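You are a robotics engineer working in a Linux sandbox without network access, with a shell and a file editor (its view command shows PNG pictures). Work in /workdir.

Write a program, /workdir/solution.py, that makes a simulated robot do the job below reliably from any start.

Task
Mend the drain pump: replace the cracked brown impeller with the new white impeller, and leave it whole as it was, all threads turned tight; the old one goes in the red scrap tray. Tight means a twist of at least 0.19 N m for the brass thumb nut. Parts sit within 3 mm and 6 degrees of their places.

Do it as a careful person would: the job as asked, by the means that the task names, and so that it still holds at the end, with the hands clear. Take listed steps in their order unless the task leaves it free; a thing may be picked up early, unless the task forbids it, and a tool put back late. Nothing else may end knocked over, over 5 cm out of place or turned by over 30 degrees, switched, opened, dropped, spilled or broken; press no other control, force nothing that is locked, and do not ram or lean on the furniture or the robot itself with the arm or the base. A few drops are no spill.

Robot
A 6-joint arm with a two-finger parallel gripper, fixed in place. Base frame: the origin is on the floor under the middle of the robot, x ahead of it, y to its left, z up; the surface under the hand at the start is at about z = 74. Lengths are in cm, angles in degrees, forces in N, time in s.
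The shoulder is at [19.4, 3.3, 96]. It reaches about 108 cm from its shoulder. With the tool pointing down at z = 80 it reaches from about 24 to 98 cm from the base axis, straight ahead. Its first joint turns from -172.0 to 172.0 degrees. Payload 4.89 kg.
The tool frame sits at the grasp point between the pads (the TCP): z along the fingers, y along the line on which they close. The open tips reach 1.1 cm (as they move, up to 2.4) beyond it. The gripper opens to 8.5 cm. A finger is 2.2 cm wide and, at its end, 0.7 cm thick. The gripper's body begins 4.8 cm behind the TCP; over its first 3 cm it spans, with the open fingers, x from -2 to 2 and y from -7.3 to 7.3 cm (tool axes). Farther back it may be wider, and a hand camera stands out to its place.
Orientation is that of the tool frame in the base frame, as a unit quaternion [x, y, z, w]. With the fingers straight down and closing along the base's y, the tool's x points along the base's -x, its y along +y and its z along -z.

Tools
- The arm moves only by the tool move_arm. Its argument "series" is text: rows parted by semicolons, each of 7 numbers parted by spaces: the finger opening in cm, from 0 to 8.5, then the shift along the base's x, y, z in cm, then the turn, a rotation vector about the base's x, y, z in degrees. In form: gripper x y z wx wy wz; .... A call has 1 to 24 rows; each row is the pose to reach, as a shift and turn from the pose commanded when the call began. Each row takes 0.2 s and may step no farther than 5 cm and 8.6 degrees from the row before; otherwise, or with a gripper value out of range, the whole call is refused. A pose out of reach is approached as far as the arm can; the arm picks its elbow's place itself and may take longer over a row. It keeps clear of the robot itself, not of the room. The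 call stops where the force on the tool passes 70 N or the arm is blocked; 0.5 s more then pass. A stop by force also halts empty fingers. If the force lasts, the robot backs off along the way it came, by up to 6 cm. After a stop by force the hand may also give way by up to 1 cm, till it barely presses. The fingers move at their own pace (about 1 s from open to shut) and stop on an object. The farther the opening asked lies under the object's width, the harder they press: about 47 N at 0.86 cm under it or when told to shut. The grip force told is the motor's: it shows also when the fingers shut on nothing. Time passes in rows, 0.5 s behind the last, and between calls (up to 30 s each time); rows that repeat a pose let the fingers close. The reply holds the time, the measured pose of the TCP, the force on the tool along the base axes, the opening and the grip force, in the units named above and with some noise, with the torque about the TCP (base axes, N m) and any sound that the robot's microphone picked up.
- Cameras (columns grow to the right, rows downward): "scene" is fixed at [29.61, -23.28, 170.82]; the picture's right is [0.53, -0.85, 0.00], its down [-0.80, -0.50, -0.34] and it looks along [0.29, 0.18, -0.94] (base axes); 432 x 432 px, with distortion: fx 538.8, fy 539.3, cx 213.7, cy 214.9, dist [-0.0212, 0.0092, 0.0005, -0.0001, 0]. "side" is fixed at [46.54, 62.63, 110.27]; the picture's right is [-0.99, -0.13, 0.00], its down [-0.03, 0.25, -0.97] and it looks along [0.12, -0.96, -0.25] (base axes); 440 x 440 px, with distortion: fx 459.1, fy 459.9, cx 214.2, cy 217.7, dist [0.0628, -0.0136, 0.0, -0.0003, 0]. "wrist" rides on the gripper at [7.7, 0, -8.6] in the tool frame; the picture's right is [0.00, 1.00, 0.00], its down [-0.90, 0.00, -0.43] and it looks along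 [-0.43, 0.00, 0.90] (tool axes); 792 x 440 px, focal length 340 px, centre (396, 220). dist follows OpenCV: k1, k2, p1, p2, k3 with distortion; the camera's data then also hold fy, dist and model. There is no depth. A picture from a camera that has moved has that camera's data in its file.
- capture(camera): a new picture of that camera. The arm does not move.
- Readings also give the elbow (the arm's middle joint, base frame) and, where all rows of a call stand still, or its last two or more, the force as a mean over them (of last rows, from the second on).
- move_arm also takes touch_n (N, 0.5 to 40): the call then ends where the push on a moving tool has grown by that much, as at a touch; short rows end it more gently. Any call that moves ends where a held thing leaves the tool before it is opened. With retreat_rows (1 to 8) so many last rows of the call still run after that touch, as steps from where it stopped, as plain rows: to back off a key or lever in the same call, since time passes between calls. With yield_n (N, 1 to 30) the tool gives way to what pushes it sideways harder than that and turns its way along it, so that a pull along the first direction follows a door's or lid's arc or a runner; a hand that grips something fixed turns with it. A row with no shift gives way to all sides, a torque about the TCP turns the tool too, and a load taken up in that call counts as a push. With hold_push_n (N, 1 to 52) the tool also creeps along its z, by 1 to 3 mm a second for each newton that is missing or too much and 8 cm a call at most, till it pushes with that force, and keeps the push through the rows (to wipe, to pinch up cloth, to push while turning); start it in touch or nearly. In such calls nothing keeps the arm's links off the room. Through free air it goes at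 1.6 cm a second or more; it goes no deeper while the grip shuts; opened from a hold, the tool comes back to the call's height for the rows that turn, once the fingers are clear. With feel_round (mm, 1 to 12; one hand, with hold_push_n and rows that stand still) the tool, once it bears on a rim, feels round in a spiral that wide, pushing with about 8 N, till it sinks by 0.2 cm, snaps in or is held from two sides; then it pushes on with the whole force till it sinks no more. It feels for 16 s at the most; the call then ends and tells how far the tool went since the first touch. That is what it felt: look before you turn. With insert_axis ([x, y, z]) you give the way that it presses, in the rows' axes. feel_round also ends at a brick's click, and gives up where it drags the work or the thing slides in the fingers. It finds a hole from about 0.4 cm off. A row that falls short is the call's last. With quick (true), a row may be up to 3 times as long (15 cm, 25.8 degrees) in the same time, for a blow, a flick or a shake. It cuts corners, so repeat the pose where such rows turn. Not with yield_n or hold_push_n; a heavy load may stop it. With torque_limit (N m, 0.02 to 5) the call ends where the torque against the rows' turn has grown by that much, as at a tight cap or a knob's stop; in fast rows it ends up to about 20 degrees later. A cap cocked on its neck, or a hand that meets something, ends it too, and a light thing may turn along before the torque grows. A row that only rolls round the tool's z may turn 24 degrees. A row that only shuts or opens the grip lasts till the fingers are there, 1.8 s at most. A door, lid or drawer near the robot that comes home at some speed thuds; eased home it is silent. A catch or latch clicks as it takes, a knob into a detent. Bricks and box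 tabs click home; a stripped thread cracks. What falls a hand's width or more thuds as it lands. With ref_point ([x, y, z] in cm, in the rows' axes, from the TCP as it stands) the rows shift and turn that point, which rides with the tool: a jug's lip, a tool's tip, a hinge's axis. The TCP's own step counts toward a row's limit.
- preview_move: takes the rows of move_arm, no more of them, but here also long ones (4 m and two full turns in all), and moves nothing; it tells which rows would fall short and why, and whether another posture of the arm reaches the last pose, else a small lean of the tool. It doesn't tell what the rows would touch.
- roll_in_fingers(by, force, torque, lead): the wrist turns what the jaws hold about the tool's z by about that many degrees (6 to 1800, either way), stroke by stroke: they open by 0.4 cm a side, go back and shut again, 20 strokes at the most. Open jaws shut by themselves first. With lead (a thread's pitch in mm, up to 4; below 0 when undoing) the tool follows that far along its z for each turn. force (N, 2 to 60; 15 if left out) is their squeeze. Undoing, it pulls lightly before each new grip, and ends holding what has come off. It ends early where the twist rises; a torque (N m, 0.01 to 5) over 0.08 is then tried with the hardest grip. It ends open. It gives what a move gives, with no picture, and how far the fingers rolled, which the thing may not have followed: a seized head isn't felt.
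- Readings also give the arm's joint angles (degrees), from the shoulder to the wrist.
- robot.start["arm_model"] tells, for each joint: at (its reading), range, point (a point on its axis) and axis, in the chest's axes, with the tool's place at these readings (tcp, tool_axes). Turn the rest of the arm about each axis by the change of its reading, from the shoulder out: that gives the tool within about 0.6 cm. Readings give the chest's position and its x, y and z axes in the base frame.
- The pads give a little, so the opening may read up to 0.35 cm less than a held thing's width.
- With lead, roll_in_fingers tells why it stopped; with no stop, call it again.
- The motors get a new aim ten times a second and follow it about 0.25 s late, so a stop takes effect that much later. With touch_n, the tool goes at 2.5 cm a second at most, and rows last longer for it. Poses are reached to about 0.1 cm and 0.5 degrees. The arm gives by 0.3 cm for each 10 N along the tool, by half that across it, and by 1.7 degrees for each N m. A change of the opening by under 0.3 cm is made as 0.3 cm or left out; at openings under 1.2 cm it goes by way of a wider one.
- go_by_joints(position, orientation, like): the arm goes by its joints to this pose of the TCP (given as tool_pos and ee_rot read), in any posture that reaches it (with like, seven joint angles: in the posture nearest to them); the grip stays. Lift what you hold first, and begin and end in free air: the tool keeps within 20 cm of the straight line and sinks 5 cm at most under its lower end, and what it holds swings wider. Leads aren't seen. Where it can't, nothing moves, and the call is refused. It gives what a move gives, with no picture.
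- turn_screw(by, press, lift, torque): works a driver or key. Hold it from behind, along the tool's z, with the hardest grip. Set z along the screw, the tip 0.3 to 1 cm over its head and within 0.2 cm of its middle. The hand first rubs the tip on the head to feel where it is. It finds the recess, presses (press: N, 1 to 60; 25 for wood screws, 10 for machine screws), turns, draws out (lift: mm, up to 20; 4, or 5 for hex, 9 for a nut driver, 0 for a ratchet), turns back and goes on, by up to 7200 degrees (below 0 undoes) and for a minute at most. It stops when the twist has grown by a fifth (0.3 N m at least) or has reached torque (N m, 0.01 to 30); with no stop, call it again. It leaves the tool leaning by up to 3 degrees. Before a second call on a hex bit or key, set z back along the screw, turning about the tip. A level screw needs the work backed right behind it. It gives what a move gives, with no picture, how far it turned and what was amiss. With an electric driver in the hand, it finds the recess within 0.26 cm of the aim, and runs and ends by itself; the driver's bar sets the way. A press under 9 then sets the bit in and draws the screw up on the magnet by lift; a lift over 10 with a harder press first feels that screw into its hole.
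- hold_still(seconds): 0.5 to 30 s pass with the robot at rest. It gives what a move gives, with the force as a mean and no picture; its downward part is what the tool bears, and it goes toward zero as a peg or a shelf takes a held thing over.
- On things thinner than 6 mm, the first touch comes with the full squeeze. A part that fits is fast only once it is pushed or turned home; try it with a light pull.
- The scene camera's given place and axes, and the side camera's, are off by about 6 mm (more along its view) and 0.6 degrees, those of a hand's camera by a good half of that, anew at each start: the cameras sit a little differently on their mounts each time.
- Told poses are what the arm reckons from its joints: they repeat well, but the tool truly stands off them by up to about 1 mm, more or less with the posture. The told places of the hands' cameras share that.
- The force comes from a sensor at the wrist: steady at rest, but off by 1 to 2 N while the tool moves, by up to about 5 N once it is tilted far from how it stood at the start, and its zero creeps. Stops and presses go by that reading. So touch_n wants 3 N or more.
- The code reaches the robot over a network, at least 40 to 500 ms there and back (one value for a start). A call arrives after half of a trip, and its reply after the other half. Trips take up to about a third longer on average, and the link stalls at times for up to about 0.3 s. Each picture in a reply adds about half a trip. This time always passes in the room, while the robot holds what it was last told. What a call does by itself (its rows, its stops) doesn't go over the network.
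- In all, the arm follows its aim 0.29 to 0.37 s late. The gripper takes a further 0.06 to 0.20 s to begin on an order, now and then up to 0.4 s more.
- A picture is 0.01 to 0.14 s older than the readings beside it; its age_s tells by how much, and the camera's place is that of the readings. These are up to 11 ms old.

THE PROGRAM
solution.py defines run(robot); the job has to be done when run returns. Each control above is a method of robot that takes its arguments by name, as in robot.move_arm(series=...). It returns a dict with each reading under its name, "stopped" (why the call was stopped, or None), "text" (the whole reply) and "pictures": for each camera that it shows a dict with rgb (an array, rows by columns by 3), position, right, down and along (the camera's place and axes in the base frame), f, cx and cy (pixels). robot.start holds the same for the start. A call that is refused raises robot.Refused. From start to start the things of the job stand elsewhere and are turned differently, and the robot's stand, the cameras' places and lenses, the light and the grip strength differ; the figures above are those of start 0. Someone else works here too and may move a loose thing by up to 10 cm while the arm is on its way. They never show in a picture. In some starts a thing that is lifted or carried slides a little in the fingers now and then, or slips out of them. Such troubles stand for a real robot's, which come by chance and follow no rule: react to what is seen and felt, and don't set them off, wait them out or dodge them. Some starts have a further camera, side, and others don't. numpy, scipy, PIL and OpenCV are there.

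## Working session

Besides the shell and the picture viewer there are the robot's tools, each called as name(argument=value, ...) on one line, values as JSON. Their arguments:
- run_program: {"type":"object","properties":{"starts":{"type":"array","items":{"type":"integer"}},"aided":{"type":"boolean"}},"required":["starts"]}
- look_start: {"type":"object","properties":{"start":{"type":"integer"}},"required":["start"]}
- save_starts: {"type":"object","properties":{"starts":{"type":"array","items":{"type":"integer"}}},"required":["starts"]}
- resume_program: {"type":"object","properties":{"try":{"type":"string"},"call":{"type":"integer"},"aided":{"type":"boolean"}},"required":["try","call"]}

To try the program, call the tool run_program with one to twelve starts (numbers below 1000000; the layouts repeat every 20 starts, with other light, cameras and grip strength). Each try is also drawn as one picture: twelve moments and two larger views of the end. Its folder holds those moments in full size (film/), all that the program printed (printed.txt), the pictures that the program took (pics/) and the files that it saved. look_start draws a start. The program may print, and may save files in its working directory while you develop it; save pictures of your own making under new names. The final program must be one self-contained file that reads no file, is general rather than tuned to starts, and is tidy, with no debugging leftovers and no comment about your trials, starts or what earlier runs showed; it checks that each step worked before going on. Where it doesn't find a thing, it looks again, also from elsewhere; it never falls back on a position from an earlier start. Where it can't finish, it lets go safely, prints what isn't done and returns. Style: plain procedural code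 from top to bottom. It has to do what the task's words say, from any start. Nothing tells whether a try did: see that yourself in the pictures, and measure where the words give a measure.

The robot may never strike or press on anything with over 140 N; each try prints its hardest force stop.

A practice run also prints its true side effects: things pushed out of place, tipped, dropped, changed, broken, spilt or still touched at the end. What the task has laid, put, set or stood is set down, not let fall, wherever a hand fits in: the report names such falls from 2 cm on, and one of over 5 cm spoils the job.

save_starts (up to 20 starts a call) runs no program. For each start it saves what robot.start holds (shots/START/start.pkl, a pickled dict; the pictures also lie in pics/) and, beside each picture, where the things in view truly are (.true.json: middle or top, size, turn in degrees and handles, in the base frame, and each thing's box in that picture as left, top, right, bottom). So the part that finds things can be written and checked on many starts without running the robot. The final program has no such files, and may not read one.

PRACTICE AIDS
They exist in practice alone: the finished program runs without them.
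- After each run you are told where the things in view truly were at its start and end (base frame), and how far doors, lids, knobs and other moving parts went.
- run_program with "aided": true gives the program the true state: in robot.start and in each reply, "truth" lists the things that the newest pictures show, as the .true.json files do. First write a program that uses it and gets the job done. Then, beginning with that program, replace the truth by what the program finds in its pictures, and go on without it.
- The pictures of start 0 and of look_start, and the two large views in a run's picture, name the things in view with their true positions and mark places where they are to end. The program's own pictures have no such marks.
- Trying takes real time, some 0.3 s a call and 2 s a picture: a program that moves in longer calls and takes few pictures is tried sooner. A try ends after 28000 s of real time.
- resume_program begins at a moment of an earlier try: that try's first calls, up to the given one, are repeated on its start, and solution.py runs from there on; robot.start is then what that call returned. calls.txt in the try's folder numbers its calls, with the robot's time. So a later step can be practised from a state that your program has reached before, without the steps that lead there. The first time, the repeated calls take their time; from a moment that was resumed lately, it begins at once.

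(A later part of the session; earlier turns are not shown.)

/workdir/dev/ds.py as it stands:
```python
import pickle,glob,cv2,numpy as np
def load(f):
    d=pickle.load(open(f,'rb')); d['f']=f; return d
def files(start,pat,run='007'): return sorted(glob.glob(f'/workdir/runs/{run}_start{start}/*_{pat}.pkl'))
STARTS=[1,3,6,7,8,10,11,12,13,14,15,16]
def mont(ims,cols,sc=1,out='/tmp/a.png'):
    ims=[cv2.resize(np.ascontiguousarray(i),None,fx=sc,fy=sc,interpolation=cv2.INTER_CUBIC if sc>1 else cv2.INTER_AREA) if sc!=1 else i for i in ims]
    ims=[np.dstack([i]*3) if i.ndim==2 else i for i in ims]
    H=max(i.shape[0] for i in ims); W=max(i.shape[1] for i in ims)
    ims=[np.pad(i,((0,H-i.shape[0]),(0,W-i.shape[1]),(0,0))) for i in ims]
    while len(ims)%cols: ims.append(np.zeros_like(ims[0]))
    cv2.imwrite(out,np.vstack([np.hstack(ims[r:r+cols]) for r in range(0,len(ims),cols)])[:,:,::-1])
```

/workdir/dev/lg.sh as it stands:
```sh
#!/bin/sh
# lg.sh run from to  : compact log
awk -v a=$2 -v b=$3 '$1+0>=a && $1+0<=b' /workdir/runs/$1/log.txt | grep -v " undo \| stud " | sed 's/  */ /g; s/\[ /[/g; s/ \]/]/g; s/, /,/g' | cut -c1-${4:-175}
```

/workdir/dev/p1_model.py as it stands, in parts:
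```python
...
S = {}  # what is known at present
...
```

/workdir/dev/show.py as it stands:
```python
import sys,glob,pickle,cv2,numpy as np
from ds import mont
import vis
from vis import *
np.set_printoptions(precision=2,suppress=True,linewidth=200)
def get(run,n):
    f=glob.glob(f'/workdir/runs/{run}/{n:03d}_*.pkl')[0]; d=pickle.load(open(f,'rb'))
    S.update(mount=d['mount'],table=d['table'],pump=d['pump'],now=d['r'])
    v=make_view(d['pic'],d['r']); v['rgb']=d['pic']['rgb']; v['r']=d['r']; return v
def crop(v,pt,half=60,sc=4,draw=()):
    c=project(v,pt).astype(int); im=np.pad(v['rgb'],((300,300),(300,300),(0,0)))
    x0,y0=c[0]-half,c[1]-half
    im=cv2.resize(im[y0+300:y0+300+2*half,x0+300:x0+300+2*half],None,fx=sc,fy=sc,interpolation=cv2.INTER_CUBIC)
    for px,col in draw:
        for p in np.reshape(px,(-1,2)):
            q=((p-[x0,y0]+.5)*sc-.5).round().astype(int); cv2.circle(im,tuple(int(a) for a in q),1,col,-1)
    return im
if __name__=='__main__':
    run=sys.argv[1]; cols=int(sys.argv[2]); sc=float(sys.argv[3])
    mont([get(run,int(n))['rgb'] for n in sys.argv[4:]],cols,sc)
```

run_program(starts=[32,33,34,35,36,37,38,39,42,21])

```text
start 32: the program ran to its end; ended at 1425 s after 857 calls; force stops 0; side effects: none; picture: runs/014_start32/film.png
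truly, at the start (base frame, cm): new white impeller middle [69.4, -32.5, 77.0], turned 150.0 degrees; grey pump housing middle [54.9, -25.0, 83.4], turned -90.0 degrees; brass thumb nut middle [60.6, -25.0, 84.8], turned -90.0 degrees; brass thumb nut middle [53.4, -20.4, 84.8], turned -90.0 degrees; brass thumb nut middle [53.4, -29.6, 84.8], turned -90.0 degrees; scrap top [63.5, 2.0, 74.4], turned -90.0 degrees; red scrap tray middle [63.5, 2.0, 75.7], turned -90.0 degrees
truly, at the end (base frame, cm): new white impeller middle [55.4, -25.0, 79.8], turned -170.0 degrees; blue lint strainer middle [55.5, -25.0, 81.7], turned 3.0 degrees; grey pump housing middle [55.0, -25.0, 83.4], turned -90.0 degrees; brass thumb nut middle [60.6, -25.0, 84.8], turned -167.0 degrees; brass thumb nut middle [53.4, -20.4, 84.8], turned -16.0 degrees; brass thumb nut middle [53.4, -29.6, 84.8], turned 34.0 degrees; cracked brown impeller middle [64.2, 3.7, 76.2], turned -53.0 degrees; scrap top [63.3, 2.0, 74.4], turned -91.0 degrees; wooden impeller stand middle [59.5, -48.7, 75.4], turned -90.0 degrees; leaflet middle [85.3, -28.4, 87.3], turned -85.0 degrees; red scrap tray middle [63.3, 2.0, 75.7], turned -91.0 degrees
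The new impeller has slipped out of the fingers.
The strainer has slipped out of the fingers.
The housing has slipped out of the fingers.
The nut has slipped out of the fingers.
The nut has slipped out of the fingers.
The pump is mended.
t 1424.8

start 33: the program ran to its end; ended at 931 s after 534 calls; force stops 0; side effects: none; picture: runs/014_start33/film.png
truly, at the start (base frame, cm): new white impeller middle [70.2, 7.2, 77.0], turned -4.0 degrees; blue lint strainer middle [74.6, 25.1, 81.7], turned -45.0 degrees; grey pump housing middle [74.2, 24.7, 83.4], turned -45.0 degrees; brass thumb nut middle [78.2, 28.7, 84.8], turned -45.0 degrees; brass thumb nut middle [69.8, 26.8, 84.8], turned -45.0 degrees; brass thumb nut middle [76.3, 20.3, 84.8], turned -45.0 degrees; cracked brown impeller middle [74.6, 25.1, 79.8], turned -45.0 degrees; scrap top [61.2, 49.9, 74.4], turned -45.0 degrees
truly, at the end (base frame, cm): new white impeller middle [74.6, 25.0, 79.8], turned -108.0 degrees; blue lint strainer middle [64.0, 35.9, 76.5], turned 20.0 degrees; grey pump housing middle [50.8, 29.6, 77.4], turned -45.0 degrees; brass thumb nut middle [78.2, 7.5, 74.8], turned -22.0 degrees; brass thumb nut middle [82.3, 1.8, 74.8], turned -23.0 degrees; brass thumb nut middle [85.1, -5.3, 74.8], turned -22.0 degrees; cracked brown impeller middle [61.2, 50.0, 77.4], turned -46.0 degrees; scrap top [61.2, 49.9, 74.4], turned -45.0 degrees; red scrap tray middle [61.2, 49.9, 75.7], turned -45.0 degrees; leaflet middle [89.0, 53.5, 87.3], turned -43.0 degrees
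The new impeller has slipped out of the fingers.
The strainer has slipped out of the fingers.
The strainer has slipped out of the fingers.
Stopped, as the strainer cannot be stood up. Not done: put the strainer and the housing back; screw the nuts on tight.
t 930.4

start 34: the program ran to its end; ended at 1094 s after 526 calls; force stops 0; side effects: none; picture: runs/014_start34/film.png
truly, at the start (base frame, cm): new white impeller middle [75.9, -1.5, 77.0], turned -19.0 degrees; blue lint strainer middle [71.1, 14.5, 81.7], turned -45.0 degrees; grey pump housing middle [70.7, 14.1, 83.4], turned -45.0 degrees; brass thumb nut middle [74.7, 18.1, 84.8], turned -45.0 degrees; brass thumb nut middle [66.3, 16.2, 84.8], turned -45.0 degrees; brass thumb nut middle [72.8, 9.7, 84.8], turned -45.0 degrees; scrap top [57.6, 39.2, 74.4], turned -45.0 degrees; red scrap tray middle [57.6, 39.2, 75.7], turned -45.0 degrees
truly, at the end (base frame, cm): new white impeller middle [71.0, 14.5, 79.8], turned 148.0 degrees; blue lint strainer middle [60.4, 25.3, 76.6], turned 12.0 degrees; grey pump housing middle [47.3, 19.2, 77.4], turned -45.0 degrees; brass thumb nut middle [68.2, -3.9, 74.8], turned -37.0 degrees; brass thumb nut middle [78.7, -8.9, 74.8], turned -23.0 degrees; brass thumb nut middle [83.7, -13.7, 74.8], turned -54.0 degrees; cracked brown impeller middle [59.4, 38.4, 77.4], turned -40.0 degrees; red scrap tray middle [59.3, 38.3, 75.7], turned -40.0 degrees; leaflet middle [93.7, 36.5, 87.3], turned -42.0 degrees
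The new impeller has slipped out of the fingers.
The strainer has slipped out of the fingers.
Stopped, as the strainer cannot be stood up. Not done: put the strainer and the housing back; screw the nuts on tight.
t 1094.0

start 35: the program ran to its end; ended at 834 s after 508 calls; force stops 2, the hardest at 142 N; side effects: none; picture: runs/014_start35/film.png
truly, at the start (base frame, cm): new white impeller middle [41.6, 40.6, 77.0], turned -137.0 degrees; blue lint strainer middle [35.0, 55.5, 81.7], turned 0.0 degrees; grey pump housing middle [35.0, 54.9, 83.4], turned 0.0 degrees; brass thumb nut middle [35.0, 60.6, 84.8], turned 0.0 degrees; brass thumb nut middle [30.4, 53.3, 84.8], turned 0.0 degrees; brass thumb nut middle [39.6, 53.3, 84.8], turned 0.0 degrees; scrap top [8.0, 63.5, 74.4], turned 0.0 degrees; wooden impeller stand middle [58.8, 59.5, 75.4], turned 0.0 degrees
truly, at the end (base frame, cm): new white impeller middle [35.0, 55.5, 79.8], turned -132.0 degrees; blue lint strainer middle [19.9, 55.5, 76.6], turned -117.0 degrees; grey pump housing middle [15.0, 42.0, 77.4], turned 0.0 degrees; brass thumb nut middle [49.0, 44.4, 74.8], turned 22.0 degrees; brass thumb nut middle [56.0, 44.5, 74.8], turned 22.0 degrees; brass thumb nut middle [63.0, 44.3, 74.8], turned 22.0 degrees; cracked brown impeller middle [5.9, 64.7, 76.2], turned 26.0 degrees; scrap top [8.0, 63.5, 74.4], turned 0.0 degrees; red scrap tray middle [8.0, 63.5, 75.7], turned 0.0 degrees; leaflet middle [42.2, 83.3, 87.3], turned -8.0 degrees
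The new impeller has slipped out of the fingers.
The strainer has slipped out of the fingers.
Stopped, as the strainer cannot be stood up. Not done: put the strainer and the housing back; screw the nuts on tight.
t 834.2

start 36: the program ran to its end; ended at 869 s after 503 calls; force stops 0; side effects: none; picture: runs/014_start36/film.png
truly, at the start (base frame, cm): new white impeller middle [60.4, 10.8, 77.0], turned 161.0 degrees; blue lint strainer middle [74.6, 18.0, 81.7], turned -45.0 degrees; grey pump housing middle [74.2, 17.6, 83.4], turned -45.0 degrees; brass thumb nut middle [78.2, 21.6, 84.8], turned -45.0 degrees; brass thumb nut middle [69.8, 19.8, 84.8], turned -45.0 degrees; brass thumb nut middle [76.3, 13.2, 84.8], turned -45.0 degrees; scrap top [61.2, 42.8, 74.4], turned -45.0 degrees
truly, at the end (base frame, cm): new white impeller middle [74.6, 18.0, 79.8], turned 86.0 degrees; blue lint strainer middle [63.9, 28.6, 76.6], turned 15.0 degrees; grey pump housing middle [50.9, 22.6, 77.4], turned -45.0 degrees; brass thumb nut middle [76.7, 0.3, 74.8], turned -23.0 degrees; brass thumb nut middle [81.5, -4.6, 74.8], turned -22.0 degrees; brass thumb nut middle [85.1, -11.0, 74.8], turned -22.0 degrees; cracked brown impeller middle [60.8, 45.0, 76.2], turned -12.0 degrees; scrap top [61.2, 42.8, 74.4], turned -45.0 degrees; red scrap tray middle [61.2, 42.8, 75.7], turned -45.0 degrees; leaflet middle [94.3, 42.2, 87.3], turned -46.0 degrees
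The new impeller has slipped out of the fingers.
The strainer has slipped out of the fingers.
Stopped, as the strainer cannot be stood up. Not done: put the strainer and the housing back; screw the nuts on tight.
t 869.1

start 37: the program ran to its end; ended at 852 s after 515 calls; force stops 1, the hardest at 120 N; side effects: none; picture: runs/014_start37/film.png
truly, at the start (base frame, cm): new white impeller middle [71.8, -0.6, 77.0], turned 169.0 degrees; grey pump housing middle [70.7, 21.1, 83.4], turned -45.0 degrees; brass thumb nut middle [74.7, 25.2, 84.8], turned -45.0 degrees; brass thumb nut middle [66.3, 23.3, 84.8], turned -45.0 degrees; brass thumb nut middle [72.8, 16.8, 84.8], turned -45.0 degrees; scrap top [57.6, 46.3, 74.4], turned -45.0 degrees
truly, at the end (base frame, cm): new white impeller middle [71.0, 21.5, 79.8], turned 83.0 degrees; blue lint strainer middle [60.4, 32.3, 76.6], turned -162.0 degrees; grey pump housing middle [47.4, 26.1, 77.4], turned -45.0 degrees; brass thumb nut middle [74.7, 6.7, 74.8], turned -23.0 degrees; brass thumb nut middle [79.6, -1.0, 74.8], turned -22.0 degrees; brass thumb nut middle [83.8, -6.7, 74.8], turned -22.0 degrees; cracked brown impeller middle [57.7, 46.5, 77.4], turned -54.0 degrees; scrap top [57.6, 46.3, 74.4], turned -45.0 degrees; red scrap tray middle [57.6, 46.3, 75.7], turned -45.0 degrees
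The new impeller has slipped out of the fingers.
The strainer has slipped out of the fingers.
Stopped, as the strainer cannot be stood up. Not done: put the strainer and the housing back; screw the nuts on tight.
t 851.6

start 38: the program ran to its end; ended at 486 s after 256 calls; force stops 0; side effects: none; picture: runs/014_start38/film.png
truly, at the start (base frame, cm): new white impeller middle [74.6, 43.1, 77.0], turned -1.0 degrees; blue lint strainer middle [71.1, 28.6, 81.7], turned -45.0 degrees; grey pump housing middle [70.7, 28.2, 83.4], turned -45.0 degrees; brass thumb nut middle [74.7, 32.2, 84.8], turned -45.0 degrees; brass thumb nut middle [66.3, 30.4, 84.8], turned -45.0 degrees; brass thumb nut middle [72.8, 23.8, 84.8], turned -45.0 degrees; scrap top [57.6, 53.4, 74.4], turned -45.0 degrees
truly, at the end (base frame, cm): new white impeller middle [74.6, 43.1, 77.0], turned -1.0 degrees; blue lint strainer middle [70.8, 28.7, 81.9], turned -20.0 degrees; grey pump housing middle [69.9, 28.1, 83.8], turned -20.0 degrees; brass thumb nut middle [73.3, 11.0, 74.8], turned -37.0 degrees; brass thumb nut middle [78.4, 6.1, 74.8], turned -23.0 degrees; brass thumb nut middle [83.2, 1.1, 74.8], turned -23.0 degrees; scrap top [57.6, 53.4, 74.4], turned -45.0 degrees; leaflet middle [91.6, 50.6, 87.3], turned -43.0 degrees; red scrap tray middle [57.6, 53.4, 75.7], turned -45.0 degrees; wooden impeller stand middle [90.7, 14.7, 75.4], turned -45.0 degrees
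The housing has slipped out of the fingers.
Stopped, as the housing cannot be stood up. Not done: take the housing and the strainer off; put the old impeller in the scrap tray; put the new impeller in; put the strainer and the housing back; screw the nuts on tight.
t 485.4

start 39: the program ran to its end; ended at 958 s after 490 calls; force stops 0; side effects: none; picture: runs/014_start39/film.png
truly, at the start (base frame, cm): new white impeller middle [53.9, 46.0, 77.0], turned -66.0 degrees; blue lint strainer middle [30.0, 55.5, 81.7], turned 0.0 degrees; grey pump housing middle [30.0, 54.9, 83.4], turned 0.0 degrees; brass thumb nut middle [30.0, 60.6, 84.8], turned 0.0 degrees; brass thumb nut middle [25.4, 53.3, 84.8], turned 0.0 degrees; brass thumb nut middle [34.6, 53.3, 84.8], turned 0.0 degrees; cracked brown impeller middle [30.0, 55.5, 79.8], turned 0.0 degrees; scrap top [3.0, 63.5, 74.4], turned 0.0 degrees; wooden impeller stand middle [53.8, 59.5, 75.4], turned 0.0 degrees
truly, at the end (base frame, cm): new white impeller middle [30.0, 55.4, 79.8], turned -42.0 degrees; blue lint strainer middle [15.0, 55.5, 76.5], turned 52.0 degrees; grey pump housing middle [10.1, 41.9, 77.4], turned 0.0 degrees; brass thumb nut middle [44.1, 44.4, 74.8], turned 22.0 degrees; brass thumb nut middle [49.1, 39.4, 74.8], turned 22.0 degrees; brass thumb nut middle [61.0, 42.5, 74.8], turned 22.0 degrees; cracked brown impeller middle [3.0, 63.5, 77.4], turned 1.0 degrees; scrap top [3.0, 63.5, 74.4], turned 0.0 degrees; red scrap tray middle [3.0, 63.5, 75.7], turned 0.0 degrees; leaflet middle [31.2, 88.3, 87.3], turned 0.0 degrees
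The new impeller has slipped out of the fingers.
The strainer has slipped out of the fingers.
Stopped, as the strainer cannot be stood up. Not done: put the strainer and the housing back; screw the nuts on tight.
t 957.9

start 42: the program ran to its end; ended at 896 s after 508 calls; force stops 0; side effects: none; picture: runs/014_start42/film.png
truly, at the start (base frame, cm): new white impeller middle [88.2, 22.7, 75.8], turned -149.0 degrees; blue lint strainer middle [64.0, 21.6, 81.7], turned -45.0 degrees; grey pump housing middle [63.6, 21.1, 83.4], turned -45.0 degrees; brass thumb nut middle [67.6, 25.2, 84.8], turned -45.0 degrees; brass thumb nut middle [59.2, 23.3, 84.8], turned -45.0 degrees; brass thumb nut middle [65.7, 16.8, 84.8], turned -45.0 degrees; cracked brown impeller middle [64.0, 21.6, 79.8], turned -45.0 degrees; scrap top [50.6, 46.3, 74.4], turned -45.0 degrees; red scrap tray middle [50.6, 46.3, 75.7], turned -45.0 degrees
truly, at the end (base frame, cm): new white impeller middle [64.0, 21.5, 79.8], turned -17.0 degrees; blue lint strainer middle [53.5, 32.4, 76.6], turned 20.0 degrees; grey pump housing middle [40.2, 26.0, 77.4], turned -45.0 degrees; brass thumb nut middle [66.1, 3.9, 74.8], turned -23.0 degrees; brass thumb nut middle [71.1, -1.1, 74.8], turned -22.0 degrees; brass thumb nut middle [76.1, -5.9, 74.8], turned -23.0 degrees; cracked brown impeller middle [50.5, 46.3, 77.4], turned -43.0 degrees; scrap top [50.6, 46.3, 74.4], turned -45.0 degrees; red scrap tray middle [50.6, 46.3, 75.7], turned -45.0 degrees; leaflet middle [79.2, 52.4, 87.3], turned -46.0 degrees
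The new impeller has slipped out of the fingers.
The strainer has slipped out of the fingers.
Stopped, as the strainer cannot be stood up. Not done: put the strainer and the housing back; screw the nuts on tight.
t 896.0

start 21: the program ran to its end; ended at 953 s after 483 calls; force stops 0; side effects: none; picture: runs/014_start21/film.png
truly, at the start (base frame, cm): new white impeller middle [78.7, 23.7, 77.0], turned -81.0 degrees; blue lint strainer middle [64.0, 21.6, 81.7], turned -45.0 degrees; grey pump housing middle [63.6, 21.1, 83.4], turned -45.0 degrees; brass thumb nut middle [67.6, 25.2, 84.8], turned -45.0 degrees; brass thumb nut middle [59.2, 23.3, 84.8], turned -45.0 degrees; brass thumb nut middle [65.7, 16.8, 84.8], turned -45.0 degrees; scrap top [50.6, 46.3, 74.4], turned -45.0 degrees; red scrap tray middle [50.6, 46.3, 75.7], turned -45.0 degrees
truly, at the end (base frame, cm): new white impeller middle [63.9, 21.5, 79.8], turned -30.0 degrees; blue lint strainer middle [53.2, 32.4, 76.6], turned 5.0 degrees; grey pump housing middle [40.2, 26.2, 77.4], turned -45.0 degrees; brass thumb nut middle [66.0, 3.9, 74.8], turned -23.0 degrees; brass thumb nut middle [71.0, -1.1, 74.8], turned -37.0 degrees; brass thumb nut middle [75.9, -6.1, 74.8], turned -22.0 degrees; cracked brown impeller middle [50.5, 46.4, 77.4], turned -44.0 degrees; scrap top [50.5, 46.3, 74.4], turned -45.0 degrees; red scrap tray middle [50.5, 46.3, 75.7], turned -45.0 degrees; leaflet middle [82.5, 46.9, 87.3], turned -48.0 degrees
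The new impeller has slipped out of the fingers.
The strainer has slipped out of the fingers.
Stopped, as the strainer cannot be stood up. Not done: put the strainer and the housing back; screw the nuts on tight.
t 952.6
```

```bash
cd /workdir/runs; t=$(grep "MISCHIEF strainer" 014_start35/log.txt | awk '{print $1}'); ../dev/lg.sh 014_start35 $t 900 200 | grep -v "lowfit\|>stand" | head -42; echo; t=$(grep "MISCHIEF strainer" 014_start42/log.txt | awk '{print $1}'); ../dev/lg.sh 014_start42 $t 900 200 | grep -v "lowfit\|>stand" | head -22
```

```text
 573.7 STOPPED stopped in row 4: the force on the tool passed its limit at 142 N (the readings are from after the stop); the | [20.8,54.78,80.93] F[6.4,-1.8,-2.5] g5.08/20.6 j55 STOP
 573.7 MISCHIEF strainer | [20.8,54.78,80.93] F[6.4,-1.8,-2.5] g5.08/20.6 j55 STOP
 574.4 STOPPED stopped in row 1: the force on the tool passed its limit at 106 N (the readings are from after the stop); the | [20.41,54.74,80.83] F[1.5,-1.4,-2.2] g5.92/0.2 j53 STOP
 583.6 <carry r=False | [20.38,54.69,96.11] F[0.9,-0.3,0.4] g4.72/0.0 j88
 583.6 <offer r=False pose=P([20.11 55.47 74.04] t0 y0.2) | [20.38,54.69,96.11] F[0.9,-0.3,0.4] g4.72/0.0 j88
 585.5 <study r=True pose=P([25.91 53.05 77.44] t180 y180.0) | [20.08,55.53,91.5] F[0.8,-0.2,0.5] g6.84/0.1 j47
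 585.5 plan heading=15 lean=21 final=-58.00 depth=1.10 cost=8.53 | [20.08,55.53,91.5] F[0.8,-0.2,0.5] g6.84/0.1 j47
 588.9 again score=0.86 pose=P([23.57 51.85 76.61] t90 y0.0) | [23.83,52.46,81.23] F[0.3,0.4,2.0] g7.44/0.1 j48
 606.0 release want=[19.3 55.85 77.37] | [19.18,55.89,77.52] F[1.6,1.7,6.4] g5.24/15.5 j-56 STOP
 608.8 <stand_up r=None pose=P([18.51 56.27 77.21] t101 y152.4) | [15.49,57.74,80.22] F[1.3,2.2,4.4] g7.44/0.0 j-50
 613.7 <study r=True pose=P([16.87 56.12 76.61] t90 y-29.1) | [19.98,55.57,91.55] F[0.9,-0.3,0.0] g8.52/0.2 j-14
 613.7 plan heading=335.62 lean=-14 final=-14 depth=1.10 cost=8.79 | [19.98,55.57,91.55] F[0.9,-0.3,0.0] g8.52/0.2 j-14
 618.9 again score=0.98 pose=P([20.04 54.57 76.61] t90 y147.0) | [19.73,54.8,82.34] F[0.9,-0.9,-0.4] g7.44/0.0 j80
 632.2 release want=[20.19 55.39 77.5] | [20.16,55.41,77.48] F[1.1,-0.9,-0.2] g5.2/18.2 j83 STOP
 635.1 <stand_up r=None pose=P([18.48 56.28 76.61] t90 y153.4) | [21.25,54.84,82.38] F[0.8,-0.9,-0.6] g7.4/0.1 j82
 640.3 <study r=True pose=P([17.82 55.32 76.61] t90 y-27.8) | [20.04,55.5,91.52] F[0.9,-0.2,0.3] g8.52/0.1 j-14
 640.3 plan heading=331.88 lean=-7 final=-7 depth=1.10 cost=8.00 | [20.04,55.5,91.52] F[0.9,-0.2,0.3] g8.52/0.1 j-14
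 645.7 again score=0.98 pose=P([20.89 53.64 76.61] t90 y152.4) | [19.98,54.15,82.44] F[0.7,-0.6,0.2] g7.4/0.0 j87
 660.3 release want=[20.09 55.44 77.52] | [20.1,55.42,77.54] F[0.4,-0.6,0.5] g5.12/19.6 j86 STOP
 662.9 <stand_up r=None pose=P([18.48 56.28 76.61] t90 y150.3) | [20.61,55.14,82.47] F[0.7,-0.7,-0.5] g7.4/0.1 j86
 667.9 <study r=True pose=P([18.12 55.85 76.61] t90 y-27.8) | [20.04,55.5,91.56] F[0.8,-0.6,0.3] g8.52/0.0 j-14
 667.9 plan heading=331.88 lean=-7 final=-7 depth=1.10 cost=7.06 | [20.04,55.5,91.56] F[0.8,-0.6,0.3] g8.52/0.0 j-14
 673.2 again score=0.99 pose=P([21.22 54.22 76.61] t90 y161.6) | [20.17,54.66,82.39] F[0.7,-0.4,0.2] g7.4/0.2 j86
 683.3 release want=[20.09 55.44 77.52] | [20.09,55.43,77.56] F[0.9,-0.8,0.7] g5.24/17.6 j87 STOP
 685.9 <stand_up r=None pose=P([18.48 56.28 76.61] t90 y150.3) | [20.66,55.16,82.61] F[1.0,-0.9,-0.4] g7.44/0.0 j86
 690.9 <study r=True pose=P([18.49 56.6 76.61] t90 y-27.8) | [19.98,55.47,91.56] F[1.2,-0.2,0.3] g8.52/0.1 j-14
 690.9 plan heading=331.88 lean=-7 final=-7 depth=1.10 cost=6.30 | [19.98,55.47,91.56] F[1.2,-0.2,0.3] g8.52/0.1 j-14
 696.3 again score=0.98 pose=P([21.57 54.92 76.61] t90 y152.4) | [20.55,55.45,82.43] F[1.0,-0.4,0.2] g7.44/0.1 j87
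 706.3 release want=[20.09 55.44 77.52] | [20.12,55.49,77.59] F[0.9,-0.7,0.3] g5.2/17.2 j87 STOP
 709.1 <stand_up r=None pose=P([18.48 56.28 76.61] t90 y150.3) | [20.69,55.14,82.57] F[1.0,-0.8,-0.6] g7.4/0.1 j86
 714.0 <study r=True pose=P([18.49 56.6 76.61] t90 y-27.8) | [19.99,55.57,91.59] F[1.4,-0.4,0.2] g8.52/0.0 j-14
 714.0 plan heading=331.88 lean=-7 final=-7 depth=1.10 cost=6.30 | [19.99,55.57,91.59] F[1.4,-0.4,0.2] g8.52/0.0 j-14
 719.3 again score=0.98 pose=P([21.59 54.97 76.61] t90 y161.6) | [20.6,55.42,82.45] F[0.8,-0.6,0.2] g7.4/0.1 j87
 730.5 release want=[20.09 55.44 77.52] | [20.11,55.38,77.48] F[1.2,-0.6,0.3] g5.08/20.3 j87 STOP
 733.1 <stand_up r=None pose=P([18.48 56.28 76.61] t90 y150.3) | [20.59,55.09,82.47] F[0.9,-0.1,-0.5] g7.4/0.1 j86
 738.0 <study r=True pose=P([18.42 56.3 76.61] t90 y-27.8) | [20.06,55.5,91.52] F[0.9,-0.2,0.1] g8.52/0.1 j-14
 738.0 plan heading=331.88 lean=-7 final=-7 depth=1.10 cost=6.46 | [20.06,55.5,91.52] F[0.9,-0.2,0.1] g8.52/0.1 j-14
 743.3 again score=0.98 pose=P([21.44 54.59 76.61] t90 y161.6) | [20.55,55.13,82.47] F[0.8,-0.5,-0.6] g7.4/0.0 j87
 754.9 release want=[20.09 55.44 77.52] | [20.08,55.48,77.48] F[0.9,-0.6,0.4] g5.12/19.7 j87 STOP
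 757.7 <stand_up r=None pose=P([18.48 56.28 76.61] t90 y150.3) | [20.57,55.16,82.48] F[0.9,-0.6,-0.5] g7.4/0.0 j86
 762.8 <study r=True pose=P([18.42 56.37 76.61] t90 y-27.8) | [19.98,55.48,91.56] F[0.8,-0.6,0.2] g8.52/0.1 j-14
 762.8 plan heading=331.88 lean=-7 final=-7 depth=1.10 cost=6.40 | [19.98,55.48,91.56] F[0.8,-0.6,0.2] g8.52/0.1 j-14

 633.6 MISCHIEF strainer | [51.35,34.05,81.7] F[1.4,-0.7,1.2] g5.09/18.5 j-108
 644.4 <carry r=False | [51.36,34.08,96.05] F[-0.6,0.2,0.8] g4.74/0.1 j-120
 644.4 <offer r=False pose=P([53.3 32.08 74.03] t0 y-45.3) | [51.36,34.08,96.05] F[-0.6,0.2,0.8] g4.74/0.1 j-120
 648.0 <study r=False pose=P([53.3 32.08 74.03] t0 y-45.3) | [53.32,32.04,91.49] F[-0.5,0.1,1.4] g6.85/0.0 j50
 648.0 >search a=(strainer) | [53.32,32.04,91.49] F[-0.5,0.1,1.4] g6.85/0.0 j50
 653.5 <sightings r=(P([42.71 38.51 74.03] t0 y0.0)) | [53.33,32.04,105.06] F[-0.2,-0.5,1.0] g8.51/0.1 j-14
 656.1 <search r=None pose=P([42.73 38.56 74.03] t0 y0.0) | [42.72,38.59,105.0] F[-0.6,-0.3,1.2] g8.51/0.1 j-54
 658.4 <study r=True pose=P([42.73 38.51 77.43] t180 y180.0) | [42.73,38.56,91.57] F[-0.4,-0.3,1.5] g6.85/0.0 j-14
 658.4 plan heading=345 lean=28 final=-58.00 depth=1.06 cost=1.13 | [42.73,38.56,91.57] F[-0.4,-0.3,1.5] g6.85/0.0 j-14
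 663.2 again score=0.98 pose=P([42.67 38.52 74.03] t0 y0.0) | [40.07,39.25,80.99] F[0.6,-0.6,1.3] g7.42/0.1 j57
 680.5 release want=[53.27 32.97 77.22] | [53.32,32.95,77.91] F[1.7,-1.2,3.6] g5.25/18.2 j-40 STOP
 683.3 <stand_up r=None pose=P([53.18 33.85 76.83] t94 y95.8) | [52.82,37.08,80.61] F[1.4,-0.6,1.3] g7.49/0.2 j-36
 688.2 <study r=True pose=P([52.49 34.76 76.6] t90 y-71.6) | [53.36,32.15,91.5] F[-0.5,-0.2,1.2] g8.51/0.1 j-14
 688.2 plan heading=273.75 lean=-7 final=-7 depth=1.10 cost=6.36 | [53.36,32.15,91.5] F[-0.5,-0.2,1.2] g8.51/0.1 j-14
 694.2 again score=0.99 pose=P([52.76 31.22 76.6] t90 y108.4) | [52.64,32.35,82.44] F[-0.5,0.1,1.5] g7.42/0.0 j104
 709.6 release want=[53.39 32.06 77.51] | [53.39,32.11,77.54] F[-0.1,0.1,1.9] g5.12/18.2 j87 STOP
 712.7 <stand_up r=None pose=P([52.75 33.75 76.6] t90 y-63.4) | [53.56,31.57,82.51] F[-0.6,0.2,0.7] g7.42/0.1 j86
 717.8 <study r=True pose=P([52.52 33.83 76.6] t90 y-70.7) | [53.37,32.12,91.58] F[-0.5,-0.6,1.5] g8.51/0.0 j-14
 717.8 plan heading=290.62 lean=-7 final=-7 depth=1.10 cost=7.14 | [53.37,32.12,91.58] F[-0.5,-0.6,1.5] g8.51/0.0 j-14
 723.2 again score=0.98 pose=P([53.77 30.59 76.6] t90 y108.4) | [53.43,31.58,82.53] F[-0.5,0.2,1.1] g7.42/0.0 j87
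 729.9 STOPPED stopped in row 1: the held thing left the tool; the commanded pose is now the measured one | [53.09,32.03,77.52] F[-0.6,0.0,1.2] g5.12/1.2 j87 STOP
 736.2 release want=[53.39 32.06 77.51] | [53.42,32.1,77.52] F[-0.8,0.5,1.8] g5.12/16.9 j87 STOP
```

```bash
cd /workdir/runs && t=$(grep ">park a=(housing" 014_start38/log.txt | head -1| awk '{print $1}'); ../dev/lg.sh 014_start38 $t 900 200 | grep -v ">stand" | head -24; grep -h "STOPPED" 014_start3[57]/log.txt | cut -c1-220
```

```text
 358.3 <take r=True pose=P([71.1 28.6 80.02] t0 y-44.8) | [71.08,28.62,86.88] F[0.2,0.3,0.8] g3.01/34.8 j-32
 358.3 >park a=(housing) | [71.08,28.62,86.88] F[0.2,0.3,0.8] g3.01/34.8 j-32
 359.7 STOPPED stopped in row 3: the held thing left the tool; the commanded pose is now the measured one | [71.05,28.62,92.83] F[0.2,-0.6,0.3] g1.51/0.1 j-32 STOP
 361.9 <carry r=False | [71.06,28.62,92.81] F[0.3,-0.4,0.1] g1.51/0.0 j-32
 364.5 lowfit share=0.23 d=[0.15 0.39 0.] n=23 | [71.06,28.64,93.83] F[0.2,0.2,0.2] g5.04/0.1 j-32
 364.5 <study r=True pose=P([69.88 31.19 85.57] t130 y154.8) | [71.06,28.64,93.83] F[0.2,0.2,0.2] g5.04/0.1 j-32
 364.5 plan heading=110.62 lean=0 final=-40.00 depth=1.10 cost=53.35 | [71.06,28.64,93.83] F[0.2,0.2,0.2] g5.04/0.1 j-32
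 369.7 again score=0.57 pose=P([71.55 29.2 80.02] t0 y-118.0) | [71.3,27.1,89.19] F[-7.7,-2.5,22.1] g5.47/8.7 j-99
 378.8 <stand_up r=None pose=P([69.88 31.19 85.57] t130 y154.8) | [71.49,27.32,91.54] F[-0.4,0.0,0.0] g5.17/0.0 j-99
 383.0 lowfit share=0.45 d=[0.05 0.04 0.] n=25 | [70.78,28.67,93.79] F[0.4,-0.2,1.1] g8.51/0.0 j-11
 383.0 <study r=True pose=P([66.75 29.75 85.57] t130 y-158.3) | [70.78,28.67,93.79] F[0.4,-0.2,1.1] g8.51/0.0 j-11
 383.0 plan heading=157.50 lean=0 final=-40.00 depth=1.10 cost=55.35 | [70.78,28.67,93.79] F[0.4,-0.2,1.1] g8.51/0.0 j-11
 388.0 again score=0.55 pose=P([69.03 25.56 85.57] t130 y-90.8) | [70.66,28.11,88.09] F[-0.3,-0.1,0.4] g5.24/0.1 j-145
 388.0 <stand_up r=None pose=P([66.75 29.75 85.57] t130 y-158.3) | [70.66,28.11,88.09] F[-0.3,-0.1,0.4] g5.24/0.1 j-145
 393.3 lowfit share=0.00 d=[0. 0. 0.] n=27 | [69.21,28.73,93.81] F[-0.2,-0.3,0.1] g8.51/0.0 j-11
 393.3 <study r=True pose=P([68.73 24.98 87.6] t130 y170.6) | [69.21,28.73,93.81] F[-0.2,-0.3,0.1] g8.51/0.0 j-11
 393.3 plan heading=-99.38 lean=-7 final=-47.00 depth=1.10 cost=53.85 | [69.21,28.73,93.81] F[-0.2,-0.3,0.1] g8.51/0.0 j-11
 397.8 lowfit share=0.13 d=[-0.09 -0.19 0.] n=28 | [69.28,28.48,90.18] F[-0.2,0.3,0.7] g5.24/0.1 j110
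 397.8 again score=0.72 pose=P([67.86 28.82 85.57] t130 y-27.3) | [69.28,28.48,90.18] F[-0.2,0.3,0.7] g5.24/0.1 j110
 397.8 <stand_up r=None pose=P([68.73 24.98 87.6] t130 y170.6) | [69.28,28.48,90.18] F[-0.2,0.3,0.7] g5.24/0.1 j110
 403.4 lowfit share=0.00 d=[0. 0. 0.] n=29 | [69.18,27.52,93.79] F[0.0,0.0,0.5] g8.51/0.1 j-11
 403.4 <study r=True pose=P([68.73 24.68 87.6] t130 y170.6) | [69.18,27.52,93.79] F[0.0,0.0,0.5] g8.51/0.1 j-11
 403.4 plan heading=80.62 lean=-28 final=12.00 depth=1.10 cost=53.51 | [69.18,27.52,93.79] F[0.0,0.0,0.5] g8.51/0.1 j-11
 407.1 again score=0.69 pose=P([68.57 30.78 85.57] t130 y-122.9) | [69.85,31.74,89.48] F[-0.4,-1.2,1.0] g5.24/0.0 j-54
 573.7    STOPPED stopped in row 4: the force on the tool passed its limit at 142 N (the readings are from after the stop); the   | [20.8, 54.78, 80.93] F[6.4, -1.8, -2.5] g5.08/20.6 j55 STOP
 574.4    STOPPED stopped in row 1: the force on the tool passed its limit at 106 N (the readings are from after the stop); the   | [20.41, 54.74, 80.83] F[1.5, -1.4, -2.2] g5.92/0.2 j53 STOP
 589.9    STOPPED stopped in row 4: the force on the tool passed its limit at 120 N (the readings are from after the stop); the   | [59.76, 31.68, 86.3] F[0.2, -1.5, 1.4] g5.08/17.9 j32 STOP
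 627.6   STOPPED stopped in row 1: the held thing left the tool; the commanded pose is now the measured one  | [62.95, 26.69, 76.5] F[-2.8, 1.3, 2.8] g5.12/2.5 j-133 STOP
```

```bash
cd /workdir/runs && for f in 013_start*/log.txt 014_start*/log.txt; do grep -B3 "held thing left" $f | grep -v "lowfit\|plan\|again" | tail -40 | awk -v f=$f '/held thing left/{split(prev,a,"|"); split($0,b,"|"); print substr(f,1,11), substr(a[1],1,45), substr(a[2],1,24), "->", $1, $6, substr(b[2],1,24), substr(b[2],index(b[2]," g"),12)} {prev=$0}' | sed 's/  */ /g'; done; cd ../dev; python - <<'E'
from show import *
ims=[]
for n in (20,23,25):
    v=get('014_start38',n); at=S['pump'][0]+[0,0,3]; ims.append(crop(v,at,140,1.5))
for n in (20,23,25):
    v=get('014_start38',n); w=dict(v); m=np.zeros_like(v['rgb']); m[v['grey']>0]=(90,90,200); m[v['white']>0]=255; m[v['table']>0]+=np.array([0,90,0],np.uint8); w['rgb']=m; ims.append(crop(w,at,140,1.5))
mont(ims,3)
E
```

```text
013_start24 1014.0 <take r=True pose=P([85.24 -3.86 74.0 [85.18, -3.8, 76.62] F[ -> 1022.2 7: [77.75, 17.61, 90.64] F g1.56/0.0 j
013_start26 643.4 <take r=True pose=P([71.09 -1.08 73.9 [71.08, -1.05, 76.61] F -> 645.9 5: [71.02, -1.07, 86.42] F g1.63/0.0 j
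013_start30 347.7 >park a=(nut) [62.13, 27.42, 88.53] F -> 355.8 1: [72.53, 4.67, 78.01] F[ g1.57/0.6 j
013_start30 732.1 <take r=True pose=P([67.57 9.65 74.0 [67.56, 9.68, 76.74] F[ -> 735.1 5: [67.52, 9.7, 88.19] F[0 g1.65/0.1 j
013_start31 529.1 <take r=True pose=P([85.48 30.69 74.0 [85.5, 30.72, 81.62] F[ -> 532.8 4: [85.44, 30.75, 91.01] F g0.0/38.5 j
013_start31 1019.4 <take r=True pose=P([74.65 9.49 74.0 [74.64, 9.43, 76.77] F[ -> 1026.0 6: [74.63, 9.45, 90.77] F[ g1.56/0.0 j
014_start32 1114.7 <take r=True pose=P([ 44.62 -45.98 7 [44.68, -46.0, 76.69] F -> 1117.9 6: [44.63, -45.93, 90.63] g1.36/0.1 j
014_start33 -> 793.3 2: [64.35, 35.68, 81.56] F g5.04/0.1 j
014_start37 -> 627.6 1: [62.95, 26.69, 76.5] F[ g5.12/2.5 j
014_start38 358.3 >park a=(housing) [71.08, 28.62, 86.88] F -> 359.7 3: [71.05, 28.62, 92.83] F g1.51/0.1 j
014_start38 403.4 >stand_up a=(housing) [69.18, 27.52, 93.79] F -> 413.2 1: [70.19, 31.32, 89.13] F g1.28/2.4 j
014_start42 -> 729.9 1: [53.09, 32.03, 77.52] F g5.12/1.2 j
```

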